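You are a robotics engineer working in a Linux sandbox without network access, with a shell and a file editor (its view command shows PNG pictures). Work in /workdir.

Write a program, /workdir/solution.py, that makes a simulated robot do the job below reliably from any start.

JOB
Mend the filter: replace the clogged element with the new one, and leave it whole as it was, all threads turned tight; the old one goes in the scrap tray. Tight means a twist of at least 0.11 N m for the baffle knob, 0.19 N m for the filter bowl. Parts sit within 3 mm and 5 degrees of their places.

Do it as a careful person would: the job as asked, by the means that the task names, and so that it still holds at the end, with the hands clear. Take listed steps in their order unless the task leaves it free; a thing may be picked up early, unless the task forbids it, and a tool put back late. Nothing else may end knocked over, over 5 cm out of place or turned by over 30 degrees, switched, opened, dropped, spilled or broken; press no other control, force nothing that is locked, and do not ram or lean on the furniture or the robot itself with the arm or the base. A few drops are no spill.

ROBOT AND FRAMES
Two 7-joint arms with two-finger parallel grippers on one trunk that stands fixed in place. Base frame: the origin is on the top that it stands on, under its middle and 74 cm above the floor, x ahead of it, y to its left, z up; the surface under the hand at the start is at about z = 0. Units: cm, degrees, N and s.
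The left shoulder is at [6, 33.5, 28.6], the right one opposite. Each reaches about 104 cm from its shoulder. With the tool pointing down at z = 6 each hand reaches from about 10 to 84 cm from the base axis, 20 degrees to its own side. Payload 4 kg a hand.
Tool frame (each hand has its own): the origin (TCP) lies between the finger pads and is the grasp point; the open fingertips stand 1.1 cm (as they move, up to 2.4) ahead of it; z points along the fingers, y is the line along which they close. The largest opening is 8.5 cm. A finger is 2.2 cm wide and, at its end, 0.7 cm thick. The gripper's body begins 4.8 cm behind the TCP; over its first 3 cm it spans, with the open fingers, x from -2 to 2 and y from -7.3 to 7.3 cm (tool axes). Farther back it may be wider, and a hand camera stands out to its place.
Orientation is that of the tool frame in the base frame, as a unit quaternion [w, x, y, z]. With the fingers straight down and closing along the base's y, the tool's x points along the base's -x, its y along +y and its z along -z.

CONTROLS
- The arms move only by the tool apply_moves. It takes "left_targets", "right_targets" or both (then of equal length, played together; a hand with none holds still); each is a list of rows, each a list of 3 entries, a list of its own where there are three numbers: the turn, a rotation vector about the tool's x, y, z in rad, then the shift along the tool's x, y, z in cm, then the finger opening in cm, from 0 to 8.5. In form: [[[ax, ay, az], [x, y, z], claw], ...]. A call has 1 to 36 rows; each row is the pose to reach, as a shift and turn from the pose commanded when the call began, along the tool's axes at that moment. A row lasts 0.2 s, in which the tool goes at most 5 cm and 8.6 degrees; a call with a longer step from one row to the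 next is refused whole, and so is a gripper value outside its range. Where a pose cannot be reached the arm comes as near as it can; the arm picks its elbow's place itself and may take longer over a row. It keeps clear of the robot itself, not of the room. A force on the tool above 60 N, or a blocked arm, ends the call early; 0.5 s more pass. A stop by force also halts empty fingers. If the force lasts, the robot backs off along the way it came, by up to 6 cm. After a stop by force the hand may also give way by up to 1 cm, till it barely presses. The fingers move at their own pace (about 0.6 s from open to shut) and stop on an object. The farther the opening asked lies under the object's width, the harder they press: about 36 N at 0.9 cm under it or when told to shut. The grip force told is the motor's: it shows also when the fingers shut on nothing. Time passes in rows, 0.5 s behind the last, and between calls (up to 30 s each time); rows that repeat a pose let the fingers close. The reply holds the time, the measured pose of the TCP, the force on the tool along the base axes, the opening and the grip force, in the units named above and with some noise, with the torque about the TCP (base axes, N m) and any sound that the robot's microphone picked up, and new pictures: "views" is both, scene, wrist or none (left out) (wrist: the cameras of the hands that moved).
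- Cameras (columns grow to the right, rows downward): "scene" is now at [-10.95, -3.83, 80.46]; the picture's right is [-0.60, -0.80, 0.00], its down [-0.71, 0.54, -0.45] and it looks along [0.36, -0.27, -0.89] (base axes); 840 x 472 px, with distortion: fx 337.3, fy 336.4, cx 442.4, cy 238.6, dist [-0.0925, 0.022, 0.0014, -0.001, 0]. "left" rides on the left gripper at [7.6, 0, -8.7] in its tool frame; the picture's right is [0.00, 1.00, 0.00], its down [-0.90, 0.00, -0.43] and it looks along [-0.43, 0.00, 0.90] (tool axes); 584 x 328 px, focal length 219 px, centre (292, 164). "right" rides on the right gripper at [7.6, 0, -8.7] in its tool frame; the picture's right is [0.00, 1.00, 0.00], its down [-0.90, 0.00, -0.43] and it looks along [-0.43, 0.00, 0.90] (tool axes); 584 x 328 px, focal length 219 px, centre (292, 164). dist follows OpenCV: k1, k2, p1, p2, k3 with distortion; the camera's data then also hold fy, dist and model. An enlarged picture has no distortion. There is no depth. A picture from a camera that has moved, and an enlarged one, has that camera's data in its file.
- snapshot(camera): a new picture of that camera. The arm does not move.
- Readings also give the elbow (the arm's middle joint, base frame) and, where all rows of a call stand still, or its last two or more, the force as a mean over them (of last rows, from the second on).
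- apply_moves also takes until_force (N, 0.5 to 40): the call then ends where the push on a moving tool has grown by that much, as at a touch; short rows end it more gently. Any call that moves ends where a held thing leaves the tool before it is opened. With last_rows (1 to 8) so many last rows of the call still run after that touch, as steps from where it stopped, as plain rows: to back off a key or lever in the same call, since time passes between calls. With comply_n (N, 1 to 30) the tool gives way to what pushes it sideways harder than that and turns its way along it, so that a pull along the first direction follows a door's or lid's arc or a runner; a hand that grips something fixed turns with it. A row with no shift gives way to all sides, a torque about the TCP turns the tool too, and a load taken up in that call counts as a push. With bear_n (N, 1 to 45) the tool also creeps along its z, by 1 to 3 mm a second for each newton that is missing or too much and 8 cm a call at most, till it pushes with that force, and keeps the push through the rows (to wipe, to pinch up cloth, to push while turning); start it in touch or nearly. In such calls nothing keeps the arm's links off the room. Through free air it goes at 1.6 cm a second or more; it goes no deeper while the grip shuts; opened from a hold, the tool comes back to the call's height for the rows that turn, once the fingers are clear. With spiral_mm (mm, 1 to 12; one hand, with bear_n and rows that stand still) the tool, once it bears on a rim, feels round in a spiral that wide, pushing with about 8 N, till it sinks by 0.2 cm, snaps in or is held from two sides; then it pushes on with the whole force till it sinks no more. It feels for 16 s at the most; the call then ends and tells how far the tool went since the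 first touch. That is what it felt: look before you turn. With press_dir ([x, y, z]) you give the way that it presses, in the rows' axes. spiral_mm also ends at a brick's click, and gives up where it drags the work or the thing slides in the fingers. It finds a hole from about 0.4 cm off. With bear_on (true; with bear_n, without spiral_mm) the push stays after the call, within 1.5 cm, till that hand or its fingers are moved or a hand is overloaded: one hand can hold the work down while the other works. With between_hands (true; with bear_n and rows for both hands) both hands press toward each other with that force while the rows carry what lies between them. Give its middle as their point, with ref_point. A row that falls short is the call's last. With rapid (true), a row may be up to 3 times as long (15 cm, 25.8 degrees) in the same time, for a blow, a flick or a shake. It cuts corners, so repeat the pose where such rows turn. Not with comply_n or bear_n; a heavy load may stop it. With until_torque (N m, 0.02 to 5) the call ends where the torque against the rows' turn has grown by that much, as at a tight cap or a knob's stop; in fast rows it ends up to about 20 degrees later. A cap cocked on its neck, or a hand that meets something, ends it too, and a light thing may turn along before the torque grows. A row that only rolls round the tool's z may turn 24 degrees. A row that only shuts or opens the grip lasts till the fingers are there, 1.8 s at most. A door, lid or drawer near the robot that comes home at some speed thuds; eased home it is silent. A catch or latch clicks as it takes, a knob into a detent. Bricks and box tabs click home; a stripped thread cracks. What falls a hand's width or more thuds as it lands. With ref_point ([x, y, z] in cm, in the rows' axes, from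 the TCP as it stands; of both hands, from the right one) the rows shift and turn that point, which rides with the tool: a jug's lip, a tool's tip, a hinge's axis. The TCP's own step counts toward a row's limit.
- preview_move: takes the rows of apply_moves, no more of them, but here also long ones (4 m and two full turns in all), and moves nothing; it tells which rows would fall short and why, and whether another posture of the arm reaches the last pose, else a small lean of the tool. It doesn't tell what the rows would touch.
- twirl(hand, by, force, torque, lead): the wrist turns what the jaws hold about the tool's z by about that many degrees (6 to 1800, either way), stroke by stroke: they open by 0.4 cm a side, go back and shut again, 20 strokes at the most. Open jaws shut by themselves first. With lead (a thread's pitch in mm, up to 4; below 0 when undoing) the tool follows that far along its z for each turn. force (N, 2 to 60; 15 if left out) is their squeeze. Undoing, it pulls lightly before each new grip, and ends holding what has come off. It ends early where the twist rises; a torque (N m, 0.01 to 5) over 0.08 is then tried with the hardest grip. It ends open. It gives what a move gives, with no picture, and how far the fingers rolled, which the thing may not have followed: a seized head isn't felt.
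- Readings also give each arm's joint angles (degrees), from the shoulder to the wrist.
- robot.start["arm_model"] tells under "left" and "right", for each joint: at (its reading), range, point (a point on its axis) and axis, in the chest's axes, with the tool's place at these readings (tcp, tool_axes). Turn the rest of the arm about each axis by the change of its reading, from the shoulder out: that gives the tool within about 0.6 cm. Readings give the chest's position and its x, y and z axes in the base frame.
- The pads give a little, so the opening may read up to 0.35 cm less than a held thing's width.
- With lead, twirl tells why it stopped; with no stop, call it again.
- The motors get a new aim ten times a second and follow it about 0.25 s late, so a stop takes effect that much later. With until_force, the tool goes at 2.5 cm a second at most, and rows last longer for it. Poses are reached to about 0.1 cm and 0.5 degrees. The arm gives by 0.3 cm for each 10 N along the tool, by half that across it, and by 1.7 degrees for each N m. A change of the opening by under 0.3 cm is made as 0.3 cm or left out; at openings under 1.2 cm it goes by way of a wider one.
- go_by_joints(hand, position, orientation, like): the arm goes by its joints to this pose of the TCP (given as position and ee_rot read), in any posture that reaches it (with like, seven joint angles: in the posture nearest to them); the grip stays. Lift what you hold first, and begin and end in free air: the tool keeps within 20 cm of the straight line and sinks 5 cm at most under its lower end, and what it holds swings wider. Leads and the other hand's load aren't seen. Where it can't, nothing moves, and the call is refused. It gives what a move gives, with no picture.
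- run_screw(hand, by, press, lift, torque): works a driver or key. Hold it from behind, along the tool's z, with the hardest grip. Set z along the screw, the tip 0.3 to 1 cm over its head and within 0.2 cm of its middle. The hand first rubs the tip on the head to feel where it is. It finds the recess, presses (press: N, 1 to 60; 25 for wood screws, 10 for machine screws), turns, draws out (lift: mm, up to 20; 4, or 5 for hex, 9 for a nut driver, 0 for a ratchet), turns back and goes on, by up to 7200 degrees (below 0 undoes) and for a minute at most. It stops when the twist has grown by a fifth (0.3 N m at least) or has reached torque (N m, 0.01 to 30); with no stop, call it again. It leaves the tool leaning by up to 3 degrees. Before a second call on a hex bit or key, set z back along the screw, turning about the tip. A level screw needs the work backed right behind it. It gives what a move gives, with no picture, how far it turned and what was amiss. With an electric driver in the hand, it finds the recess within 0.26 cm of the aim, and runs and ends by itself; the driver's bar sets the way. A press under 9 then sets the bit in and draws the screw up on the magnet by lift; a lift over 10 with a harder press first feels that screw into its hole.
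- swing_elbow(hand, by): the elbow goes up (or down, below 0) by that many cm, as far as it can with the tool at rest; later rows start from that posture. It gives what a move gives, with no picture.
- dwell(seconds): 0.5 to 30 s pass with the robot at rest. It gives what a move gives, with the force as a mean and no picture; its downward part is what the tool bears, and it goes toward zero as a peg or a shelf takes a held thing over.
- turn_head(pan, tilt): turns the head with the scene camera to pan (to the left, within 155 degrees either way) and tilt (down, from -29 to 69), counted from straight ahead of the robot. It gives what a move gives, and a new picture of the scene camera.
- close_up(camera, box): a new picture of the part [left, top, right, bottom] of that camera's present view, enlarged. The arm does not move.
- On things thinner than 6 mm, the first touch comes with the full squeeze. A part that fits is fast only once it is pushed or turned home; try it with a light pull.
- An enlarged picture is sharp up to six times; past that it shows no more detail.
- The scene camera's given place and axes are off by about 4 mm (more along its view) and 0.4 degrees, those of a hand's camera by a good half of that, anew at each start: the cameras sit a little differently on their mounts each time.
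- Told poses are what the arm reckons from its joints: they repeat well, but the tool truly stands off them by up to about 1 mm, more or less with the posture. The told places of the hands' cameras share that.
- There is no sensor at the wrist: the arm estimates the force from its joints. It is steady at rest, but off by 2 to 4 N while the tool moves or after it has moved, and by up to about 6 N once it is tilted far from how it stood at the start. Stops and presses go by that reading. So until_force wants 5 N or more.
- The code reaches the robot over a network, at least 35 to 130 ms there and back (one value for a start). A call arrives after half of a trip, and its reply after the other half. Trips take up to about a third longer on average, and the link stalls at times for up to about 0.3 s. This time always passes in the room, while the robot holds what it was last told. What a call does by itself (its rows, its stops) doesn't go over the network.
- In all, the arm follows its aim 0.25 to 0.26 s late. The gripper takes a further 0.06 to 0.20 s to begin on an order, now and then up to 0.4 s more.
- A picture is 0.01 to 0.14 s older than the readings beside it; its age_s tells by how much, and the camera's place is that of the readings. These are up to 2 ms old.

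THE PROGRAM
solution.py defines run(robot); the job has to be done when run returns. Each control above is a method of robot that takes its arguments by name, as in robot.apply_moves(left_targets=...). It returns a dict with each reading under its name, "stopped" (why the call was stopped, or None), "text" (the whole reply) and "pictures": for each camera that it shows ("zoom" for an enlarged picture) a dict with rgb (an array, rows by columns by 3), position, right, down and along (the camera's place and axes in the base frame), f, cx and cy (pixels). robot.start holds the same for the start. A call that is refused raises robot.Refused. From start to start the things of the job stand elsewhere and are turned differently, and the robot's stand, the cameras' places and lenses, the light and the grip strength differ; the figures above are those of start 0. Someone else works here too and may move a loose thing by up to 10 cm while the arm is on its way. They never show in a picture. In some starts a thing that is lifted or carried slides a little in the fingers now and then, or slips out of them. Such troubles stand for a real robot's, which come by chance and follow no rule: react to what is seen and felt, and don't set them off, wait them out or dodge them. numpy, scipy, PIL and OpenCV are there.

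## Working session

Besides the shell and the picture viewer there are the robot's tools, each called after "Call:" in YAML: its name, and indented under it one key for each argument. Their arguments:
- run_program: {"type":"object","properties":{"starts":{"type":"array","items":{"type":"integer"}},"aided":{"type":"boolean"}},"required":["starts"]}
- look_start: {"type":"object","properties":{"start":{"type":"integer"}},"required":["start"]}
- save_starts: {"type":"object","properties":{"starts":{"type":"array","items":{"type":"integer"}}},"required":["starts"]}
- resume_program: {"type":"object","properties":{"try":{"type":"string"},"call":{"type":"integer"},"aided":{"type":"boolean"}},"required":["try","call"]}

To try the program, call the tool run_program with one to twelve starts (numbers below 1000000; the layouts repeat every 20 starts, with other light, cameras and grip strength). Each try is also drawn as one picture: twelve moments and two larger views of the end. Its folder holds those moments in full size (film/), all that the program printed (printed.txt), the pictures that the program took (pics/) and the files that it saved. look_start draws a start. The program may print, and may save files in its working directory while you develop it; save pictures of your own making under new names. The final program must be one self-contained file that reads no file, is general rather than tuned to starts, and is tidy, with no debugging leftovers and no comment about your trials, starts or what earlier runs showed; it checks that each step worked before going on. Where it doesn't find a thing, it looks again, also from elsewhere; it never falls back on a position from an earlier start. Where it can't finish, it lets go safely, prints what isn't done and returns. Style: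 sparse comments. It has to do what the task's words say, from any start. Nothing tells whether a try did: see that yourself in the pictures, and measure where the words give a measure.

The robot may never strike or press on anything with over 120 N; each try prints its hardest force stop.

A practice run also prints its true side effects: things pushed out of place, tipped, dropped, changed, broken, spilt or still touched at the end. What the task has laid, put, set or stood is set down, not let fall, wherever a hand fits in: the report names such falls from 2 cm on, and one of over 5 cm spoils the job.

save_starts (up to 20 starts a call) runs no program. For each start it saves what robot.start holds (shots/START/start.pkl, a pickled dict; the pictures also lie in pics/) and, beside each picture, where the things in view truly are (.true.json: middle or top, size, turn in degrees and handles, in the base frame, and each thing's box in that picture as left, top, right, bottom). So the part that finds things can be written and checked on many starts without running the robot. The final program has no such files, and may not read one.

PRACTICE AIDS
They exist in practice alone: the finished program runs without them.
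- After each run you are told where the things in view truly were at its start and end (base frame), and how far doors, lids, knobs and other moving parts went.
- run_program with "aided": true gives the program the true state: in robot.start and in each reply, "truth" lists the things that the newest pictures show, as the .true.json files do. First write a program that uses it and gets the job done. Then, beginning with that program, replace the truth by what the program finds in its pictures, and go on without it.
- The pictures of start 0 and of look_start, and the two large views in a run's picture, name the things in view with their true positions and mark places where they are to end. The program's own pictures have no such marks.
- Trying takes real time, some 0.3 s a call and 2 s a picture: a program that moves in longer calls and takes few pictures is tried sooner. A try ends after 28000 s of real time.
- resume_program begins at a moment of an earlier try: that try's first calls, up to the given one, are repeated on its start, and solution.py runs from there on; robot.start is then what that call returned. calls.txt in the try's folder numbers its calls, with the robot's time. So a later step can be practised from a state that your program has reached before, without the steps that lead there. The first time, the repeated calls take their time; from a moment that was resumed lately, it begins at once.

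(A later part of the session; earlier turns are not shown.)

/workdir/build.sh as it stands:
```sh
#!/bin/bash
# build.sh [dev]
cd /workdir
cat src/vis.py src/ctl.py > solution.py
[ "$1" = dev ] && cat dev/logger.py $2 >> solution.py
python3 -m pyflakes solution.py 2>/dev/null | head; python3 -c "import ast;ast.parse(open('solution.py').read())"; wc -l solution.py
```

Call:
resume_program:
  try: "029_start508"
  call: 145
  aided: true

```text
start 508: the program ran to its end; ended at 390 s after 122 calls; force stops 0; side effects: none; picture: runs/034_start508/film.png
truly, at the start (base frame, cm): new element middle [29.1, 10.8, 1.8], turned 111.0 degrees; baffle knob middle [26.0, -2.0, 10.4], turned -90.0 degrees; filter bowl middle [26.0, -2.0, 9.2], turned -90.0 degrees; bowl guard middle [26.0, -2.0, 8.8], turned -90.0 degrees; clogged element middle [26.0, -2.0, 7.8], turned -90.0 degrees; scrap tray top [33.4, -25.3, 0.4], turned -123.0 degrees; scrap tray middle [33.4, -25.3, 1.4], turned -123.0 degrees; leaflet middle [55.8, 2.0, 13.3], turned -101.0 degrees
truly, at the end (base frame, cm): swirl ring middle [26.0, -2.0, 5.3], turned -90.0 degrees; new element middle [29.1, 10.8, 1.8], turned 111.0 degrees; baffle knob middle [40.0, 11.0, 0.8], turned -173.0 degrees; filter bowl middle [17.0, 9.9, 4.6], turned -18.0 degrees; bowl guard middle [38.0, 2.0, 4.2], turned 150.0 degrees; clogged element middle [33.7, -24.8, 1.8], turned -61.0 degrees; scrap tray top [33.4, -25.3, 0.4], turned -123.0 degrees; scrap tray middle [33.4, -25.3, 1.4], turned -123.0 degrees; leaflet middle [55.8, 2.0, 13.3], turned -101.0 degrees; pendant stem middle [34.0, 62.0, 11.6], turned -90.0 degrees; push-in bulb middle [45.5, 50.5, 3.2], turned -90.0 degrees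; socket sleeve middle [38.5, 50.2, 1.3], turned -90.0 degrees; push-in bulb middle [45.5, 44.7, 3.2], turned -90.0 degrees; spacer ring middle [30.5, 50.5, 0.5], turned -90.0 degrees; socket sleeve middle [38.8, 44.4, 1.3], turned -90.0 degrees; spacer ring middle [31.6, 44.8, 0.5], turned -90.0 degrees
The clogged element: the fingers had no room round it.
time 390.0
```

```bash
cd /workdir && ./build.sh && awk 'length>120' solution.py | wc -l && for s in 4 5; do python3 dev/mock.py $s 0.01 2>&1 | tail -2 | cut -c1-100; done; cp solution.py dev/solution_v8.py; cp src/ctl.py dev/ctl_v8.py; cp src/vis.py dev/vis_v8.py
```

```text
1381 solution.py
0
The filter is mended.
603.4484095346601 359 {'clogg': ([31.0, -19.0, 0.4], None), 'knob': ([21.0, -2.0, 9.6], 1), 'bowl': 
The filter is mended.
647.3868710731294 400 {'clogg': ([31.0, -19.0, 0.4], None), 'knob': ([21.0, -2.0, 9.6], 1), 'bowl': 
```

Call:
run_program:
  starts: [620,621,622,623,624,625,626,627,628,629]

```text
start 620: the program ran to its end; ended at 562 s after 341 calls; force stops 0; side effects: none; picture: runs/035_start620/film.png
truly, at the start (base frame, cm): new element middle [40.1, 0.9, 1.8], turned -91.0 degrees; baffle knob middle [26.0, -2.0, 10.4], turned -90.0 degrees; filter bowl middle [26.0, -2.0, 9.2], turned -90.0 degrees; bowl guard middle [26.0, -2.0, 8.8], turned -90.0 degrees; scrap tray top [12.7, -3.9, 0.4], turned -112.0 degrees; leaflet middle [57.7, -5.3, 13.3], turned -86.0 degrees; push-in bulb middle [45.5, 33.1, 3.2], turned -90.0 degrees; socket sleeve middle [39.4, 32.8, 1.3], turned -90.0 degrees; push-in bulb middle [45.5, 38.9, 3.2], turned -90.0 degrees; socket sleeve middle [39.1, 38.6, 1.3], turned -90.0 degrees
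truly, at the end (base frame, cm): swirl ring middle [26.0, -2.0, 5.3], turned -90.0 degrees; new element middle [26.0, -1.9, 7.8], turned -91.0 degrees; baffle knob middle [26.0, -2.0, 10.4], turned 167.0 degrees; filter bowl middle [26.0, -2.0, 9.2], turned -18.0 degrees; bowl guard middle [26.0, -2.0, 8.8], turned -90.0 degrees; clogged element middle [12.9, -3.7, 2.2], turned -90.0 degrees; scrap tray top [12.7, -3.9, 0.4], turned -112.0 degrees; scrap tray middle [12.7, -3.9, 1.4], turned -112.0 degrees; leaflet middle [57.7, -5.3, 13.3], turned -86.0 degrees; pendant stem middle [34.0, 62.0, 11.6], turned -90.0 degrees; push-in bulb middle [45.5, 50.5, 3.2], turned -90.0 degrees; socket sleeve middle [38.5, 50.2, 1.3], turned -90.0 degrees; push-in bulb middle [45.5, 44.7, 3.2], turned -90.0 degrees; spacer ring middle [30.5, 50.5, 0.5], turned -90.0 degrees; socket sleeve middle [38.8, 44.4, 1.3], turned -90.0 degrees; spacer ring middle [31.6, 44.8, 0.5], turned -90.0 degrees
The filter is mended.

start 621: the program ran to its end; ended at 589 s after 358 calls; force stops 0; side effects: none; picture: runs/035_start621/film.png
truly, at the start (base frame, cm): new element middle [28.8, 5.7, 1.8], turned 101.0 degrees; filter bowl middle [21.0, 3.0, 9.2], turned -90.0 degrees; bowl guard middle [21.0, 3.0, 8.8], turned -90.0 degrees; scrap tray top [22.3, -15.2, 0.4], turned -105.0 degrees; leaflet middle [52.0, -2.7, 13.3], turned -74.0 degrees; push-in bulb middle [40.5, 38.1, 3.2], turned -90.0 degrees; socket sleeve middle [34.4, 37.8, 1.3], turned -90.0 degrees; push-in bulb middle [40.5, 43.9, 3.2], turned -90.0 degrees; scrap tray middle [22.3, -15.2, 1.4], turned -105.0 degrees; socket sleeve middle [34.1, 43.6, 1.3], turned -90.0 degrees;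 push-in bulb middle [40.5, 49.7, 3.2], turned -90.0 degrees; spacer ring middle [28.2, 44.1, 0.5], turned -90.0 degrees
truly, at the end (base frame, cm): swirl ring middle [21.0, 3.0, 5.3], turned -91.0 degrees; new element middle [21.0, 3.0, 7.8], turned 137.0 degrees; baffle knob middle [21.0, 3.0, 10.4], turned 145.0 degrees; filter bowl middle [21.0, 3.0, 9.2], turned -26.0 degrees; bowl guard middle [21.0, 3.0, 8.8], turned -92.0 degrees; clogged element middle [22.0, -15.2, 2.2], turned -93.0 degrees; scrap tray top [22.3, -15.2, 0.4], turned -105.0 degrees; scrap tray middle [22.3, -15.2, 1.4], turned -105.0 degrees; leaflet middle [52.0, -2.7, 13.3], turned -74.0 degrees; push-in bulb middle [40.5, 55.5, 3.2], turned -90.0 degrees; push-in bulb middle [40.5, 49.7, 3.2], turned -90.0 degrees; push-in bulb middle [40.5, 43.9, 3.2], turned -90.0 degrees; socket sleeve middle [33.5, 55.2, 1.3], turned -90.0 degrees; socket sleeve middle [33.8, 49.4, 1.3], turned -90.0 degrees; pendant stem middle [29.0, 67.0, 11.6], turned -90.0 degrees; leaflet middle [56.9, 65.0, 13.3], turned -90.0 degrees
The filter is mended.

start 622: the program ran to its end; ended at 1830 s after 754 calls; force stops 0; side effects: none; picture: runs/035_start622/film.png
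truly, at the start (base frame, cm): new element middle [12.1, 15.9, 1.8], turned -77.0 degrees; filter bowl middle [21.0, 3.0, 9.2], turned -90.0 degrees; bowl guard middle [21.0, 3.0, 8.8], turned -90.0 degrees; scrap tray top [17.6, -14.5, 0.4], turned -85.0 degrees; leaflet middle [51.4, 10.2, 13.3], turned -73.0 degrees; push-in bulb middle [40.5, 38.1, 3.2], turned -90.0 degrees; socket sleeve middle [34.4, 37.8, 1.3], turned -90.0 degrees; push-in bulb middle [40.5, 43.9, 3.2], turned -90.0 degrees; socket sleeve middle [34.1, 43.6, 1.3], turned -90.0 degrees; push-in bulb middle [40.5, 49.7, 3.2], turned -90.0 degrees; spacer ring middle [28.2, 44.1, 0.5], turned -90.0 degrees; socket sleeve middle [33.8, 49.4, 1.3], turned -90.0 degrees; scrap tray middle [17.6, -14.5, 1.4], turned -85.0 degrees
truly, at the end (base frame, cm): swirl ring middle [21.0, 3.0, 5.3], turned -90.0 degrees; new element middle [21.0, 3.1, 7.8], turned 107.0 degrees; baffle knob middle [21.0, 3.0, 10.4], turned 158.0 degrees; filter bowl middle [15.0, 17.3, 2.4], turned -60.0 degrees; bowl guard middle [32.1, -5.1, 4.2], turned -90.0 degrees; clogged element middle [17.4, -14.9, 2.2], turned -90.0 degrees; scrap tray top [17.6, -14.5, 0.4], turned -85.0 degrees; socket sleeve middle [34.4, 37.8, 1.3], turned -90.0 degrees; push-in bulb middle [40.5, 55.5, 3.2], turned -90.0 degrees; push-in bulb middle [40.5, 49.7, 3.2], turned -90.0 degrees; push-in bulb middle [40.5, 43.9, 3.2], turned -90.0 degrees; socket sleeve middle [33.5, 55.2, 1.3], turned -90.0 degrees; spacer ring middle [28.2, 44.1, 0.5], turned -90.0 degrees; socket sleeve middle [33.8, 49.4, 1.3], turned -90.0 degrees; push-in bulb middle [40.5, 38.1, 3.2], turned -90.0 degrees; pendant stem middle [29.0, 67.0, 11.6],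 turned -90.0 degrees
The bowl: it does not go on.
The bowl: it does not go on.
The bowl: it does not go on.
The bowl: it does not go on.
The bowl: it does not go on.
The bowl: it does not go on.
The bowl: it does not go on.
The bowl: it does not go on.
The bowl: it does not go on.
The bowl: it does not go on.
The bowl: it does not go on.
The bowl: it does not go on.
The bowl: it does not go on.
The bowl: it does not go on.
The bowl: it does not go on.
The bowl: it does not go on.
The bowl: it does not go on.
The bowl: it does not go on.
Stopped: the bowl keeps giving trouble. Not done: screw on the bowl, put back the guard, scrap the clogged element.

start 623: the program ran to its end; ended at 608 s after 376 calls; force stops 0; side effects: none; picture: runs/035_start623/film.png
truly, at the start (base frame, cm): new element middle [31.6, -1.5, 1.8], turned 127.0 degrees; filter bowl middle [21.0, -7.0, 9.2], turned -90.0 degrees; bowl guard middle [21.0, -7.0, 8.8], turned -90.0 degrees; clogged element middle [21.0, -7.0, 7.8], turned -90.0 degrees; scrap tray top [38.7, -18.8, 0.4], turned -66.0 degrees; scrap tray middle [38.7, -18.8, 1.4], turned -66.0 degrees; leaflet middle [57.3, 4.1, 13.3], turned -91.0 degrees; push-in bulb middle [40.5, 28.1, 3.2], turned -90.0 degrees
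truly, at the end (base frame, cm): new element middle [21.0, -7.0, 7.8], turned 127.0 degrees; baffle knob middle [21.0, -7.0, 10.4], turned 88.0 degrees; filter bowl middle [21.0, -7.0, 9.2], turned -20.0 degrees; bowl guard middle [21.0, -7.0, 8.8], turned -90.0 degrees; clogged element middle [39.4, -18.9, 2.2], turned -90.0 degrees; scrap tray top [38.7, -18.8, 0.4], turned -66.0 degrees; scrap tray middle [38.7, -18.8, 1.4], turned -66.0 degrees; pendant stem middle [29.0, 57.0, 11.6], turned -90.0 degrees; push-in bulb middle [40.5, 45.5, 3.2], turned -90.0 degrees; leaflet middle [56.9, 55.0, 13.3], turned -90.0 degrees; socket sleeve middle [33.5, 45.2, 1.3], turned -90.0 degrees; push-in bulb middle [40.5, 39.7, 3.2], turned -90.0 degrees; leaflet middle [57.3, 4.1, 13.3], turned -91.0 degrees; spacer ring middle [25.5, 45.5, 0.5], turned -90.0 degrees; socket sleeve middle [33.8, 39.4, 1.3], turned -90.0 degrees; push-in bulb middle [40.5, 33.9, 3.2], turned -90.0 degrees
The filter is mended.

start 624: the program ran to its end; ended at 566 s after 336 calls; force stops 0; side effects: none; picture: runs/035_start624/film.png
truly, at the start (base frame, cm): new element middle [31.2, 11.6, 1.8], turned -121.0 degrees; filter bowl middle [21.0, 3.0, 9.2], turned -90.0 degrees; bowl guard middle [21.0, 3.0, 8.8], turned -90.0 degrees; scrap tray top [28.7, -10.5, 0.4], turned -120.0 degrees; leaflet middle [50.2, -5.7, 13.3], turned -95.0 degrees; scrap tray middle [28.7, -10.5, 1.4], turned -120.0 degrees; push-in bulb middle [40.5, 38.1, 3.2], turned -90.0 degrees; socket sleeve middle [34.4, 37.8, 1.3], turned -90.0 degrees; push-in bulb middle [40.5, 43.9, 3.2], turned -90.0 degrees; socket sleeve middle [34.1, 43.6, 1.3], turned -90.0 degrees
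truly, at the end (base frame, cm): new element middle [20.9, 3.0, 7.8], turned -121.0 degrees; baffle knob middle [21.0, 3.0, 10.4], turned 164.0 degrees; filter bowl middle [21.0, 3.0, 9.2], turned -43.0 degrees; bowl guard middle [21.0, 3.0, 8.8], turned -91.0 degrees; clogged element middle [29.0, -10.6, 2.2], turned -90.0 degrees; scrap tray top [28.7, -10.5, 0.4], turned -120.0 degrees; scrap tray middle [28.7, -10.5, 1.4], turned -120.0 degrees; leaflet middle [50.2, -5.7, 13.3], turned -95.0 degrees; push-in bulb middle [40.5, 55.5, 3.2], turned -90.0 degrees; push-in bulb middle [40.5, 49.7, 3.2], turned -90.0 degrees; push-in bulb middle [40.5, 43.9, 3.2], turned -90.0 degrees; socket sleeve middle [33.5, 55.2, 1.3], turned -90.0 degrees; socket sleeve middle [33.8, 49.4, 1.3], turned -90.0 degrees; pendant stem middle [29.0, 67.0, 11.6], turned -90.0 degrees; socket sleeve middle [34.1, 43.6, 1.3], turned -90.0 degrees; leaflet middle [56.9, 65.0, 13.3], turned -90.0 degrees
The filter is mended.

start 625: the program ran to its end; ended at 626 s after 400 calls; force stops 0; side effects: none; picture: runs/035_start625/film.png
truly, at the start (base frame, cm): new element middle [36.7, 1.1, 1.8], turned 42.0 degrees; filter bowl middle [26.0, -7.0, 9.2], turned -90.0 degrees; bowl guard middle [26.0, -7.0, 8.8], turned -90.0 degrees; clogged element middle [26.0, -7.0, 7.8], turned -90.0 degrees; scrap tray top [29.2, -24.0, 0.4], turned -83.0 degrees; scrap tray middle [29.2, -24.0, 1.4], turned -83.0 degrees; leaflet middle [55.4, -10.8, 13.3], turned -85.0 degrees; push-in bulb middle [45.5, 28.1, 3.2], turned -90.0 degrees; socket sleeve middle [39.4, 27.8, 1.3], turned -90.0 degrees; push-in bulb middle [45.5, 33.9, 3.2], turned -90.0 degrees
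truly, at the end (base frame, cm): swirl ring middle [26.0, -7.0, 5.3], turned -90.0 degrees; new element middle [26.0, -7.0, 7.8], turned 42.0 degrees; baffle knob middle [26.0, -7.0, 10.4], turned 68.0 degrees; filter bowl middle [26.0, -7.0, 9.2], turned -29.0 degrees; bowl guard middle [26.0, -7.0, 8.8], turned -91.0 degrees; clogged element middle [28.9, -23.6, 2.2], turned -88.0 degrees; scrap tray top [29.2, -24.0, 0.4], turned -83.0 degrees; scrap tray middle [29.2, -24.0, 1.4], turned -83.0 degrees; leaflet middle [55.4, -10.8, 13.3], turned -85.0 degrees; pendant stem middle [34.0, 57.0, 11.6], turned -90.0 degrees; push-in bulb middle [45.5, 45.5, 3.2], turned -90.0 degrees; socket sleeve middle [38.5, 45.2, 1.3], turned -90.0 degrees; spacer ring middle [30.5, 45.5, 0.5], turned -90.0 degrees; push-in bulb middle [45.5, 39.7, 3.2], turned -90.0 degrees; leaflet middle [61.9, 55.0, 13.3], turned -90.0 degrees; medium bead middle [21.1, 63.7, 1.7], turned -90.0 degrees
The knob: it slipped out of the fingers.
The knob: it was askew in the fingers.
The filter is mended.

start 626: the program ran to its end; ended at 660 s after 407 calls; force stops 0; side effects: none; picture: runs/035_start626/film.png
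truly, at the start (base frame, cm): new element middle [12.0, -1.5, 1.8], turned -111.0 degrees; baffle knob middle [26.0, -7.0, 10.4], turned -90.0 degrees; filter bowl middle [26.0, -7.0, 9.2], turned -90.0 degrees; bowl guard middle [26.0, -7.0, 8.8], turned -90.0 degrees; scrap tray top [40.9, -12.4, 0.4], turned -64.0 degrees; leaflet middle [61.1, -6.7, 13.3], turned -94.0 degrees; push-in bulb middle [45.5, 28.1, 3.2], turned -90.0 degrees; scrap tray middle [40.9, -12.4, 1.4], turned -64.0 degrees; socket sleeve middle [39.4, 27.8, 1.3], turned -90.0 degrees; push-in bulb middle [45.5, 33.9, 3.2], turned -90.0 degrees
truly, at the end (base frame, cm): new element middle [26.0, -7.0, 7.8], turned -110.0 degrees; baffle knob middle [26.0, -7.0, 10.4], turned 155.0 degrees; filter bowl middle [26.0, -7.0, 9.2], turned -28.0 degrees; bowl guard middle [26.0, -7.0, 8.8], turned -92.0 degrees; clogged element middle [41.1, -12.3, 2.2], turned -90.0 degrees; scrap tray top [40.9, -12.4, 0.4], turned -64.0 degrees; scrap tray middle [40.9, -12.4, 1.4], turned -64.0 degrees; pendant stem middle [34.0, 57.0, 11.6], turned -90.0 degrees; leaflet middle [61.1, -6.7, 13.3], turned -94.0 degrees; push-in bulb middle [45.5, 45.5, 3.2], turned -90.0 degrees; socket sleeve middle [38.5, 45.2, 1.3], turned -90.0 degrees; spacer ring middle [30.5, 45.5, 0.5], turned -90.0 degrees; push-in bulb middle [45.5, 39.7, 3.2], turned -90.0 degrees; leaflet middle [61.9, 55.0, 13.3], turned -90.0 degrees; medium bead middle [21.1, 63.7, 1.7], turned -90.0 degrees; socket sleeve middle [38.8, 39.4, 1.3], turned -90.0 degrees
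The filter is mended.

start 627: the program ran to its end; ended at 640 s after 370 calls; force stops 0; side effects: none; picture: runs/035_start627/film.png
truly, at the start (base frame, cm): new element middle [23.1, -14.9, 1.8], turned -114.0 degrees; filter bowl middle [26.0, -2.0, 9.2], turned -90.0 degrees; bowl guard middle [26.0, -2.0, 8.8], turned -90.0 degrees; scrap tray top [38.2, -16.7, 0.4], turned -79.0 degrees; leaflet middle [55.6, -9.3, 13.3], turned -91.0 degrees; scrap tray middle [38.2, -16.7, 1.4], turned -79.0 degrees; push-in bulb middle [45.5, 33.1, 3.2], turned -90.0 degrees; socket sleeve middle [39.4, 32.8, 1.3], turned -90.0 degrees
truly, at the end (base frame, cm): swirl ring middle [26.0, -2.0, 5.3], turned -90.0 degrees; new element middle [26.0, -2.0, 7.8], turned -113.0 degrees; baffle knob middle [26.0, -2.0, 10.4], turned 165.0 degrees; filter bowl middle [26.0, -2.0, 9.2], turned -18.0 degrees; bowl guard middle [26.0, -2.0, 8.8], turned -92.0 degrees; clogged element middle [38.0, -16.2, 2.2], turned -90.0 degrees; scrap tray top [38.2, -16.7, 0.4], turned -79.0 degrees; scrap tray middle [38.2, -16.7, 1.4], turned -79.0 degrees; leaflet middle [55.6, -9.3, 13.3], turned -91.0 degrees; pendant stem middle [34.0, 62.0, 11.6], turned -90.0 degrees; push-in bulb middle [45.5, 50.5, 3.2], turned -90.0 degrees; socket sleeve middle [38.5, 50.2, 1.3], turned -90.0 degrees; push-in bulb middle [45.5, 44.7, 3.2], turned -90.0 degrees; spacer ring middle [30.5, 50.5, 0.5], turned -90.0 degrees; socket sleeve middle [38.8, 44.4, 1.3], turned -90.0 degrees; spacer ring middle [31.6, 44.8, 0.5], turned -90.0 degrees
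The bowl: it slipped out of the fingers.
The filter is mended.

start 628: the program ran to its end; ended at 597 s after 350 calls; force stops 0; side effects: none; picture: runs/035_start628/film.png
truly, at the start (base frame, cm): new element middle [29.1, 10.8, 1.8], turned 111.0 degrees; baffle knob middle [26.0, -2.0, 10.4], turned -90.0 degrees; filter bowl middle [26.0, -2.0, 9.2], turned -90.0 degrees; bowl guard middle [26.0, -2.0, 8.8], turned -90.0 degrees; clogged element middle [26.0, -2.0, 7.8], turned -90.0 degrees; scrap tray top [33.4, -25.3, 0.4], turned -123.0 degrees; scrap tray middle [33.4, -25.3, 1.4], turned -123.0 degrees; leaflet middle [55.8, 2.0, 13.3], turned -101.0 degrees; push-in bulb middle [45.5, 33.1, 3.2], turned -90.0 degrees; socket sleeve middle [39.4, 32.8, 1.3], turned -90.0 degrees; push-in bulb middle [45.5, 38.9, 3.2], turned -90.0 degrees; socket sleeve middle [39.1, 38.6, 1.3], turned -90.0 degrees
truly, at the end (base frame, cm): swirl ring middle [26.0, -2.0, 5.3], turned -90.0 degrees; new element middle [26.0, -2.0, 7.8], turned 111.0 degrees; baffle knob middle [26.0, -2.0, 10.4], turned 152.0 degrees; filter bowl middle [26.0, -2.0, 9.2], turned -18.0 degrees; bowl guard middle [26.0, -2.0, 8.8], turned -90.0 degrees; clogged element middle [33.4, -24.9, 2.2], turned -90.0 degrees; scrap tray top [33.4, -25.3, 0.4], turned -123.0 degrees; leaflet middle [55.8, 2.0, 13.3], turned -101.0 degrees; scrap tray middle [33.4, -25.3, 1.4], turned -123.0 degrees; pendant stem middle [34.0, 62.0, 11.6], turned -90.0 degrees; push-in bulb middle [45.5, 50.5, 3.2], turned -90.0 degrees; socket sleeve middle [38.5, 50.2, 1.3], turned -90.0 degrees; push-in bulb middle [45.5, 44.7, 3.2], turned -90.0 degrees; spacer ring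 middle [30.5, 50.5, 0.5], turned -90.0 degrees; socket sleeve middle [38.8, 44.4, 1.3], turned -90.0 degrees; spacer ring middle [31.6, 44.8, 0.5], turned -90.0 degrees
The filter is mended.

start 629: the program ran to its end; ended at 594 s after 367 calls; force stops 0; side effects: none; picture: runs/035_start629/film.png
truly, at the start (base frame, cm): new element middle [29.0, 9.7, 1.8], turned -157.0 degrees; filter bowl middle [21.0, -2.0, 9.2], turned -90.0 degrees; bowl guard middle [21.0, -2.0, 8.8], turned -90.0 degrees; scrap tray top [19.9, -22.6, 0.4], turned -62.0 degrees; leaflet middle [53.0, 8.4, 13.3], turned -92.0 degrees; push-in bulb middle [40.5, 33.1, 3.2], turned -90.0 degrees; scrap tray middle [19.9, -22.6, 1.4], turned -62.0 degrees; socket sleeve middle [34.4, 32.8, 1.3], turned -90.0 degrees; push-in bulb middle [40.5, 38.9, 3.2], turned -90.0 degrees
truly, at the end (base frame, cm): swirl ring middle [21.0, -2.0, 5.3], turned -90.0 degrees; new element middle [21.0, -2.0, 7.8], turned -167.0 degrees; baffle knob middle [21.0, -2.0, 10.4], turned -173.0 degrees; filter bowl middle [21.0, -2.0, 9.2], turned -24.0 degrees; bowl guard middle [21.0, -2.0, 8.8], turned -93.0 degrees; clogged element middle [18.7, -23.4, 2.2], turned -88.0 degrees; scrap tray top [19.9, -22.6, 0.4], turned -62.0 degrees; scrap tray middle [19.9, -22.6, 1.4], turned -62.0 degrees; leaflet middle [53.0, 8.4, 13.3], turned -92.0 degrees; push-in bulb middle [40.5, 50.5, 3.2], turned -90.0 degrees; push-in bulb middle [40.5, 44.7, 3.2], turned -90.0 degrees; pendant stem middle [29.0, 62.0, 11.6], turned -90.0 degrees; socket sleeve middle [33.5, 50.2, 1.3], turned -90.0 degrees; leaflet middle [56.9, 60.0, 13.3], turned -90.0 degrees; socket sleeve middle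 [33.8, 44.4, 1.3], turned -90.0 degrees; push-in bulb middle [40.5, 38.9, 3.2], turned -90.0 degrees
The knob: it slipped out of the fingers.
The filter is mended.
```

View /workdir/runs/035_start622/film.png

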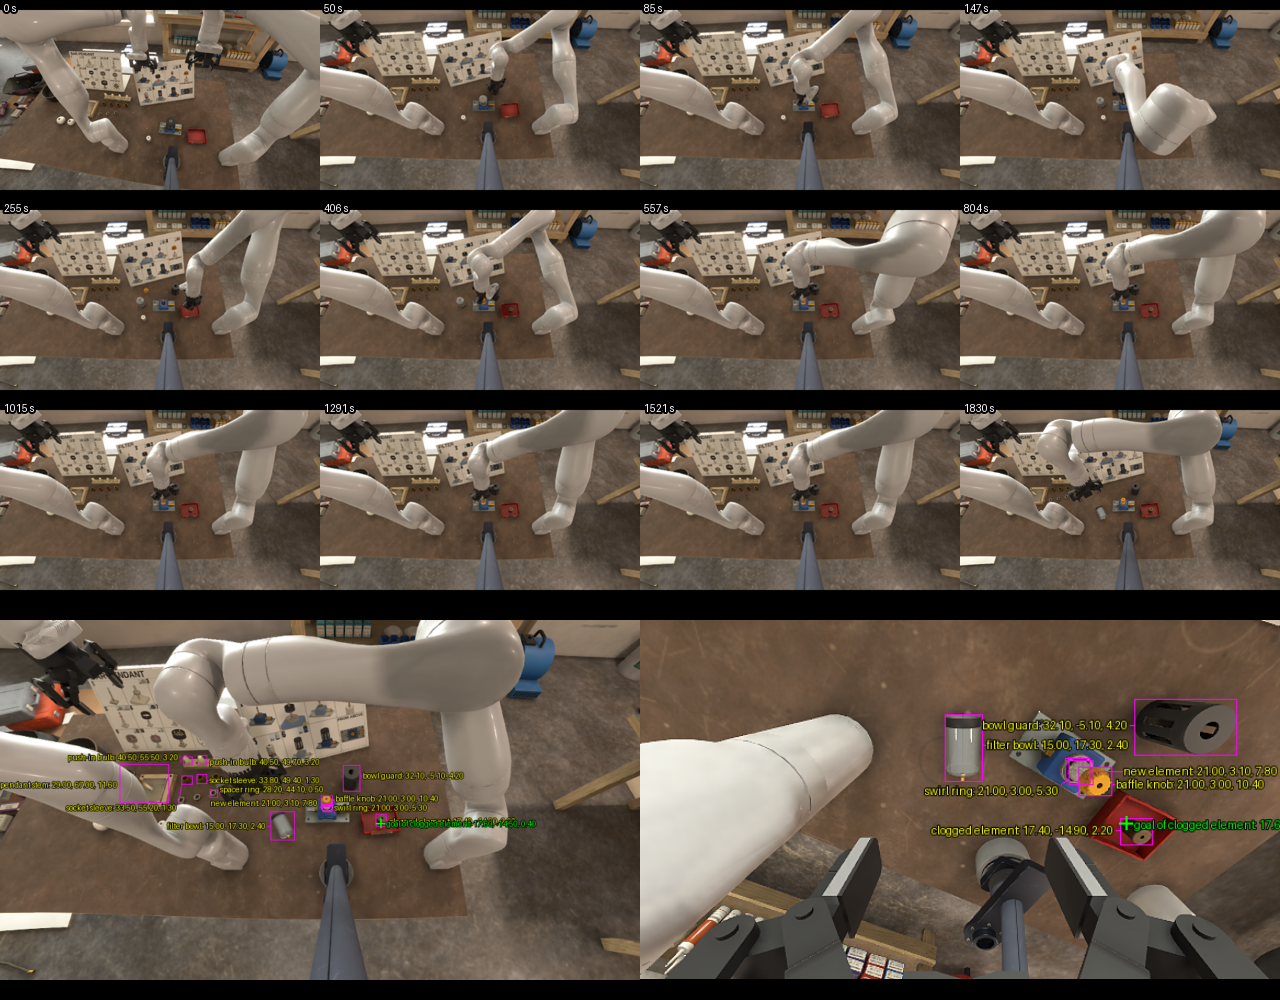

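```bash
cd /workdir/runs/035_start622 && ls; ls pics | grep png | tr '\n' ' ' | cut -c1-1500; grep -n "close_up\|snapshot" calls.txt | awk '{printf "%s@%s ", $1,$2}' | sed 's/[0-9]*://g' | cut -c1-900
```

```text
calls.txt
film
film.png
pics
printed.txt
solution.py
000_left.png 000_right.png 000_scene.png 005_scene.png 006_zoom.png 008_right.png 011_zoom.png 013_zoom.png 014_right.png 015_zoom.png 018_zoom.png 029_zoom.png 030_right.png 031_zoom.png 035_zoom.png 043_zoom.png 074_zoom.png 075_right.png 076_zoom.png 085_zoom.png 093_zoom.png 144_zoom.png 145_right.png 146_zoom.png 153_zoom.png 160_zoom.png 170_zoom.png 173_right.png 174_zoom.png 178_zoom.png 185_right.png 186_zoom.png 189_zoom.png 195_right.png 196_zoom.png 199_zoom.png 202_zoom.png 205_zoom.png 212_zoom.png 227_zoom.png 238_zoom.png 243_right.png 244_zoom.png 247_zoom.png 253_zoom.png 258_zoom.png 383_zoom.png 388_right.png 389_zoom.png 392_zoom.png 398_zoom.png 402_zoom.png 420_zoom.png 425_zoom.png 443_zoom.png 448_zoom.png 466_zoom.png 471_zoom.png 488_zoom.png 493_zoom.png 510_zoom.png 515_zoom.png 533_zoom.png 538_zoom.png 555_zoom.png 560_zoom.png 577_zoom.png 582_zoom.png 599_zoom.png 604_zoom.png 621_zoom.png 626_zoom.png 643_zoom.png 648_zoom.png 665_zoom.png 670_zoom.png 687_zoom.png 692_zoom.png 709_zoom.png 714_zoom.png 730_zoom.png 735_zoom.png 752_zoom.png 757_zoom.png 774_zoom.png 779_zoom.png 796_zoom.png 797_right.png 798_zoom.png 802_zoom.png 809_zoom.png 812_right.png 813_zoom.png 816_zoom.png 
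5@13.4 7@16.9 9@19.1 11@22.9 12@23.5 13@23.5 15@27.9 24@39.5 25@40.1 26@40.1 29@44.8 36@54.2 59@102.7 60@103.4 61@103.4 68@112.2 75@122.4 118@218.7 119@219.2 120@219.2 126@226.7 133@236.5 142@249.0 145@252.8 146@252.8 149@254.8 156@263.6 157@263.7 160@265.4 165@268.8 166@268.9 169@271.2 172@272.9 175@279.1 181@285.7 195@300.9 205@325.2 210@327.3 211@327.5 214@329.7 220@337.2 224@341.8 341@535.8 346@537.9 347@538.0 350@540.6 356@548.7 360@553.0 376@618.3 381@620.9 397@687.4 402@689.8 418@756.5 423@759.0 439@826.1 444@828.6 460@895.9 465@898.3 481@965.8 486@968.2 502@1035.5 507@1038.2 523@1105.7 528@1108.3 544@1176.1 549@1178.8 565@1242.5 570@1245.2 586@1312.6 591@1315.4 607@1383.1 612@1385.8 628@1453.0 633@1455.5 649@1522.8 654@1525.7 670@1593.1 675@1596.0 691@1663.5 696@1666.1 712@1733.4 717@1736.0 733@1803.9 734@1804.4 735@1804.5 739@1809.8 746@1819.6 749@1821.6 750@1821.6 753@1826.3 
```

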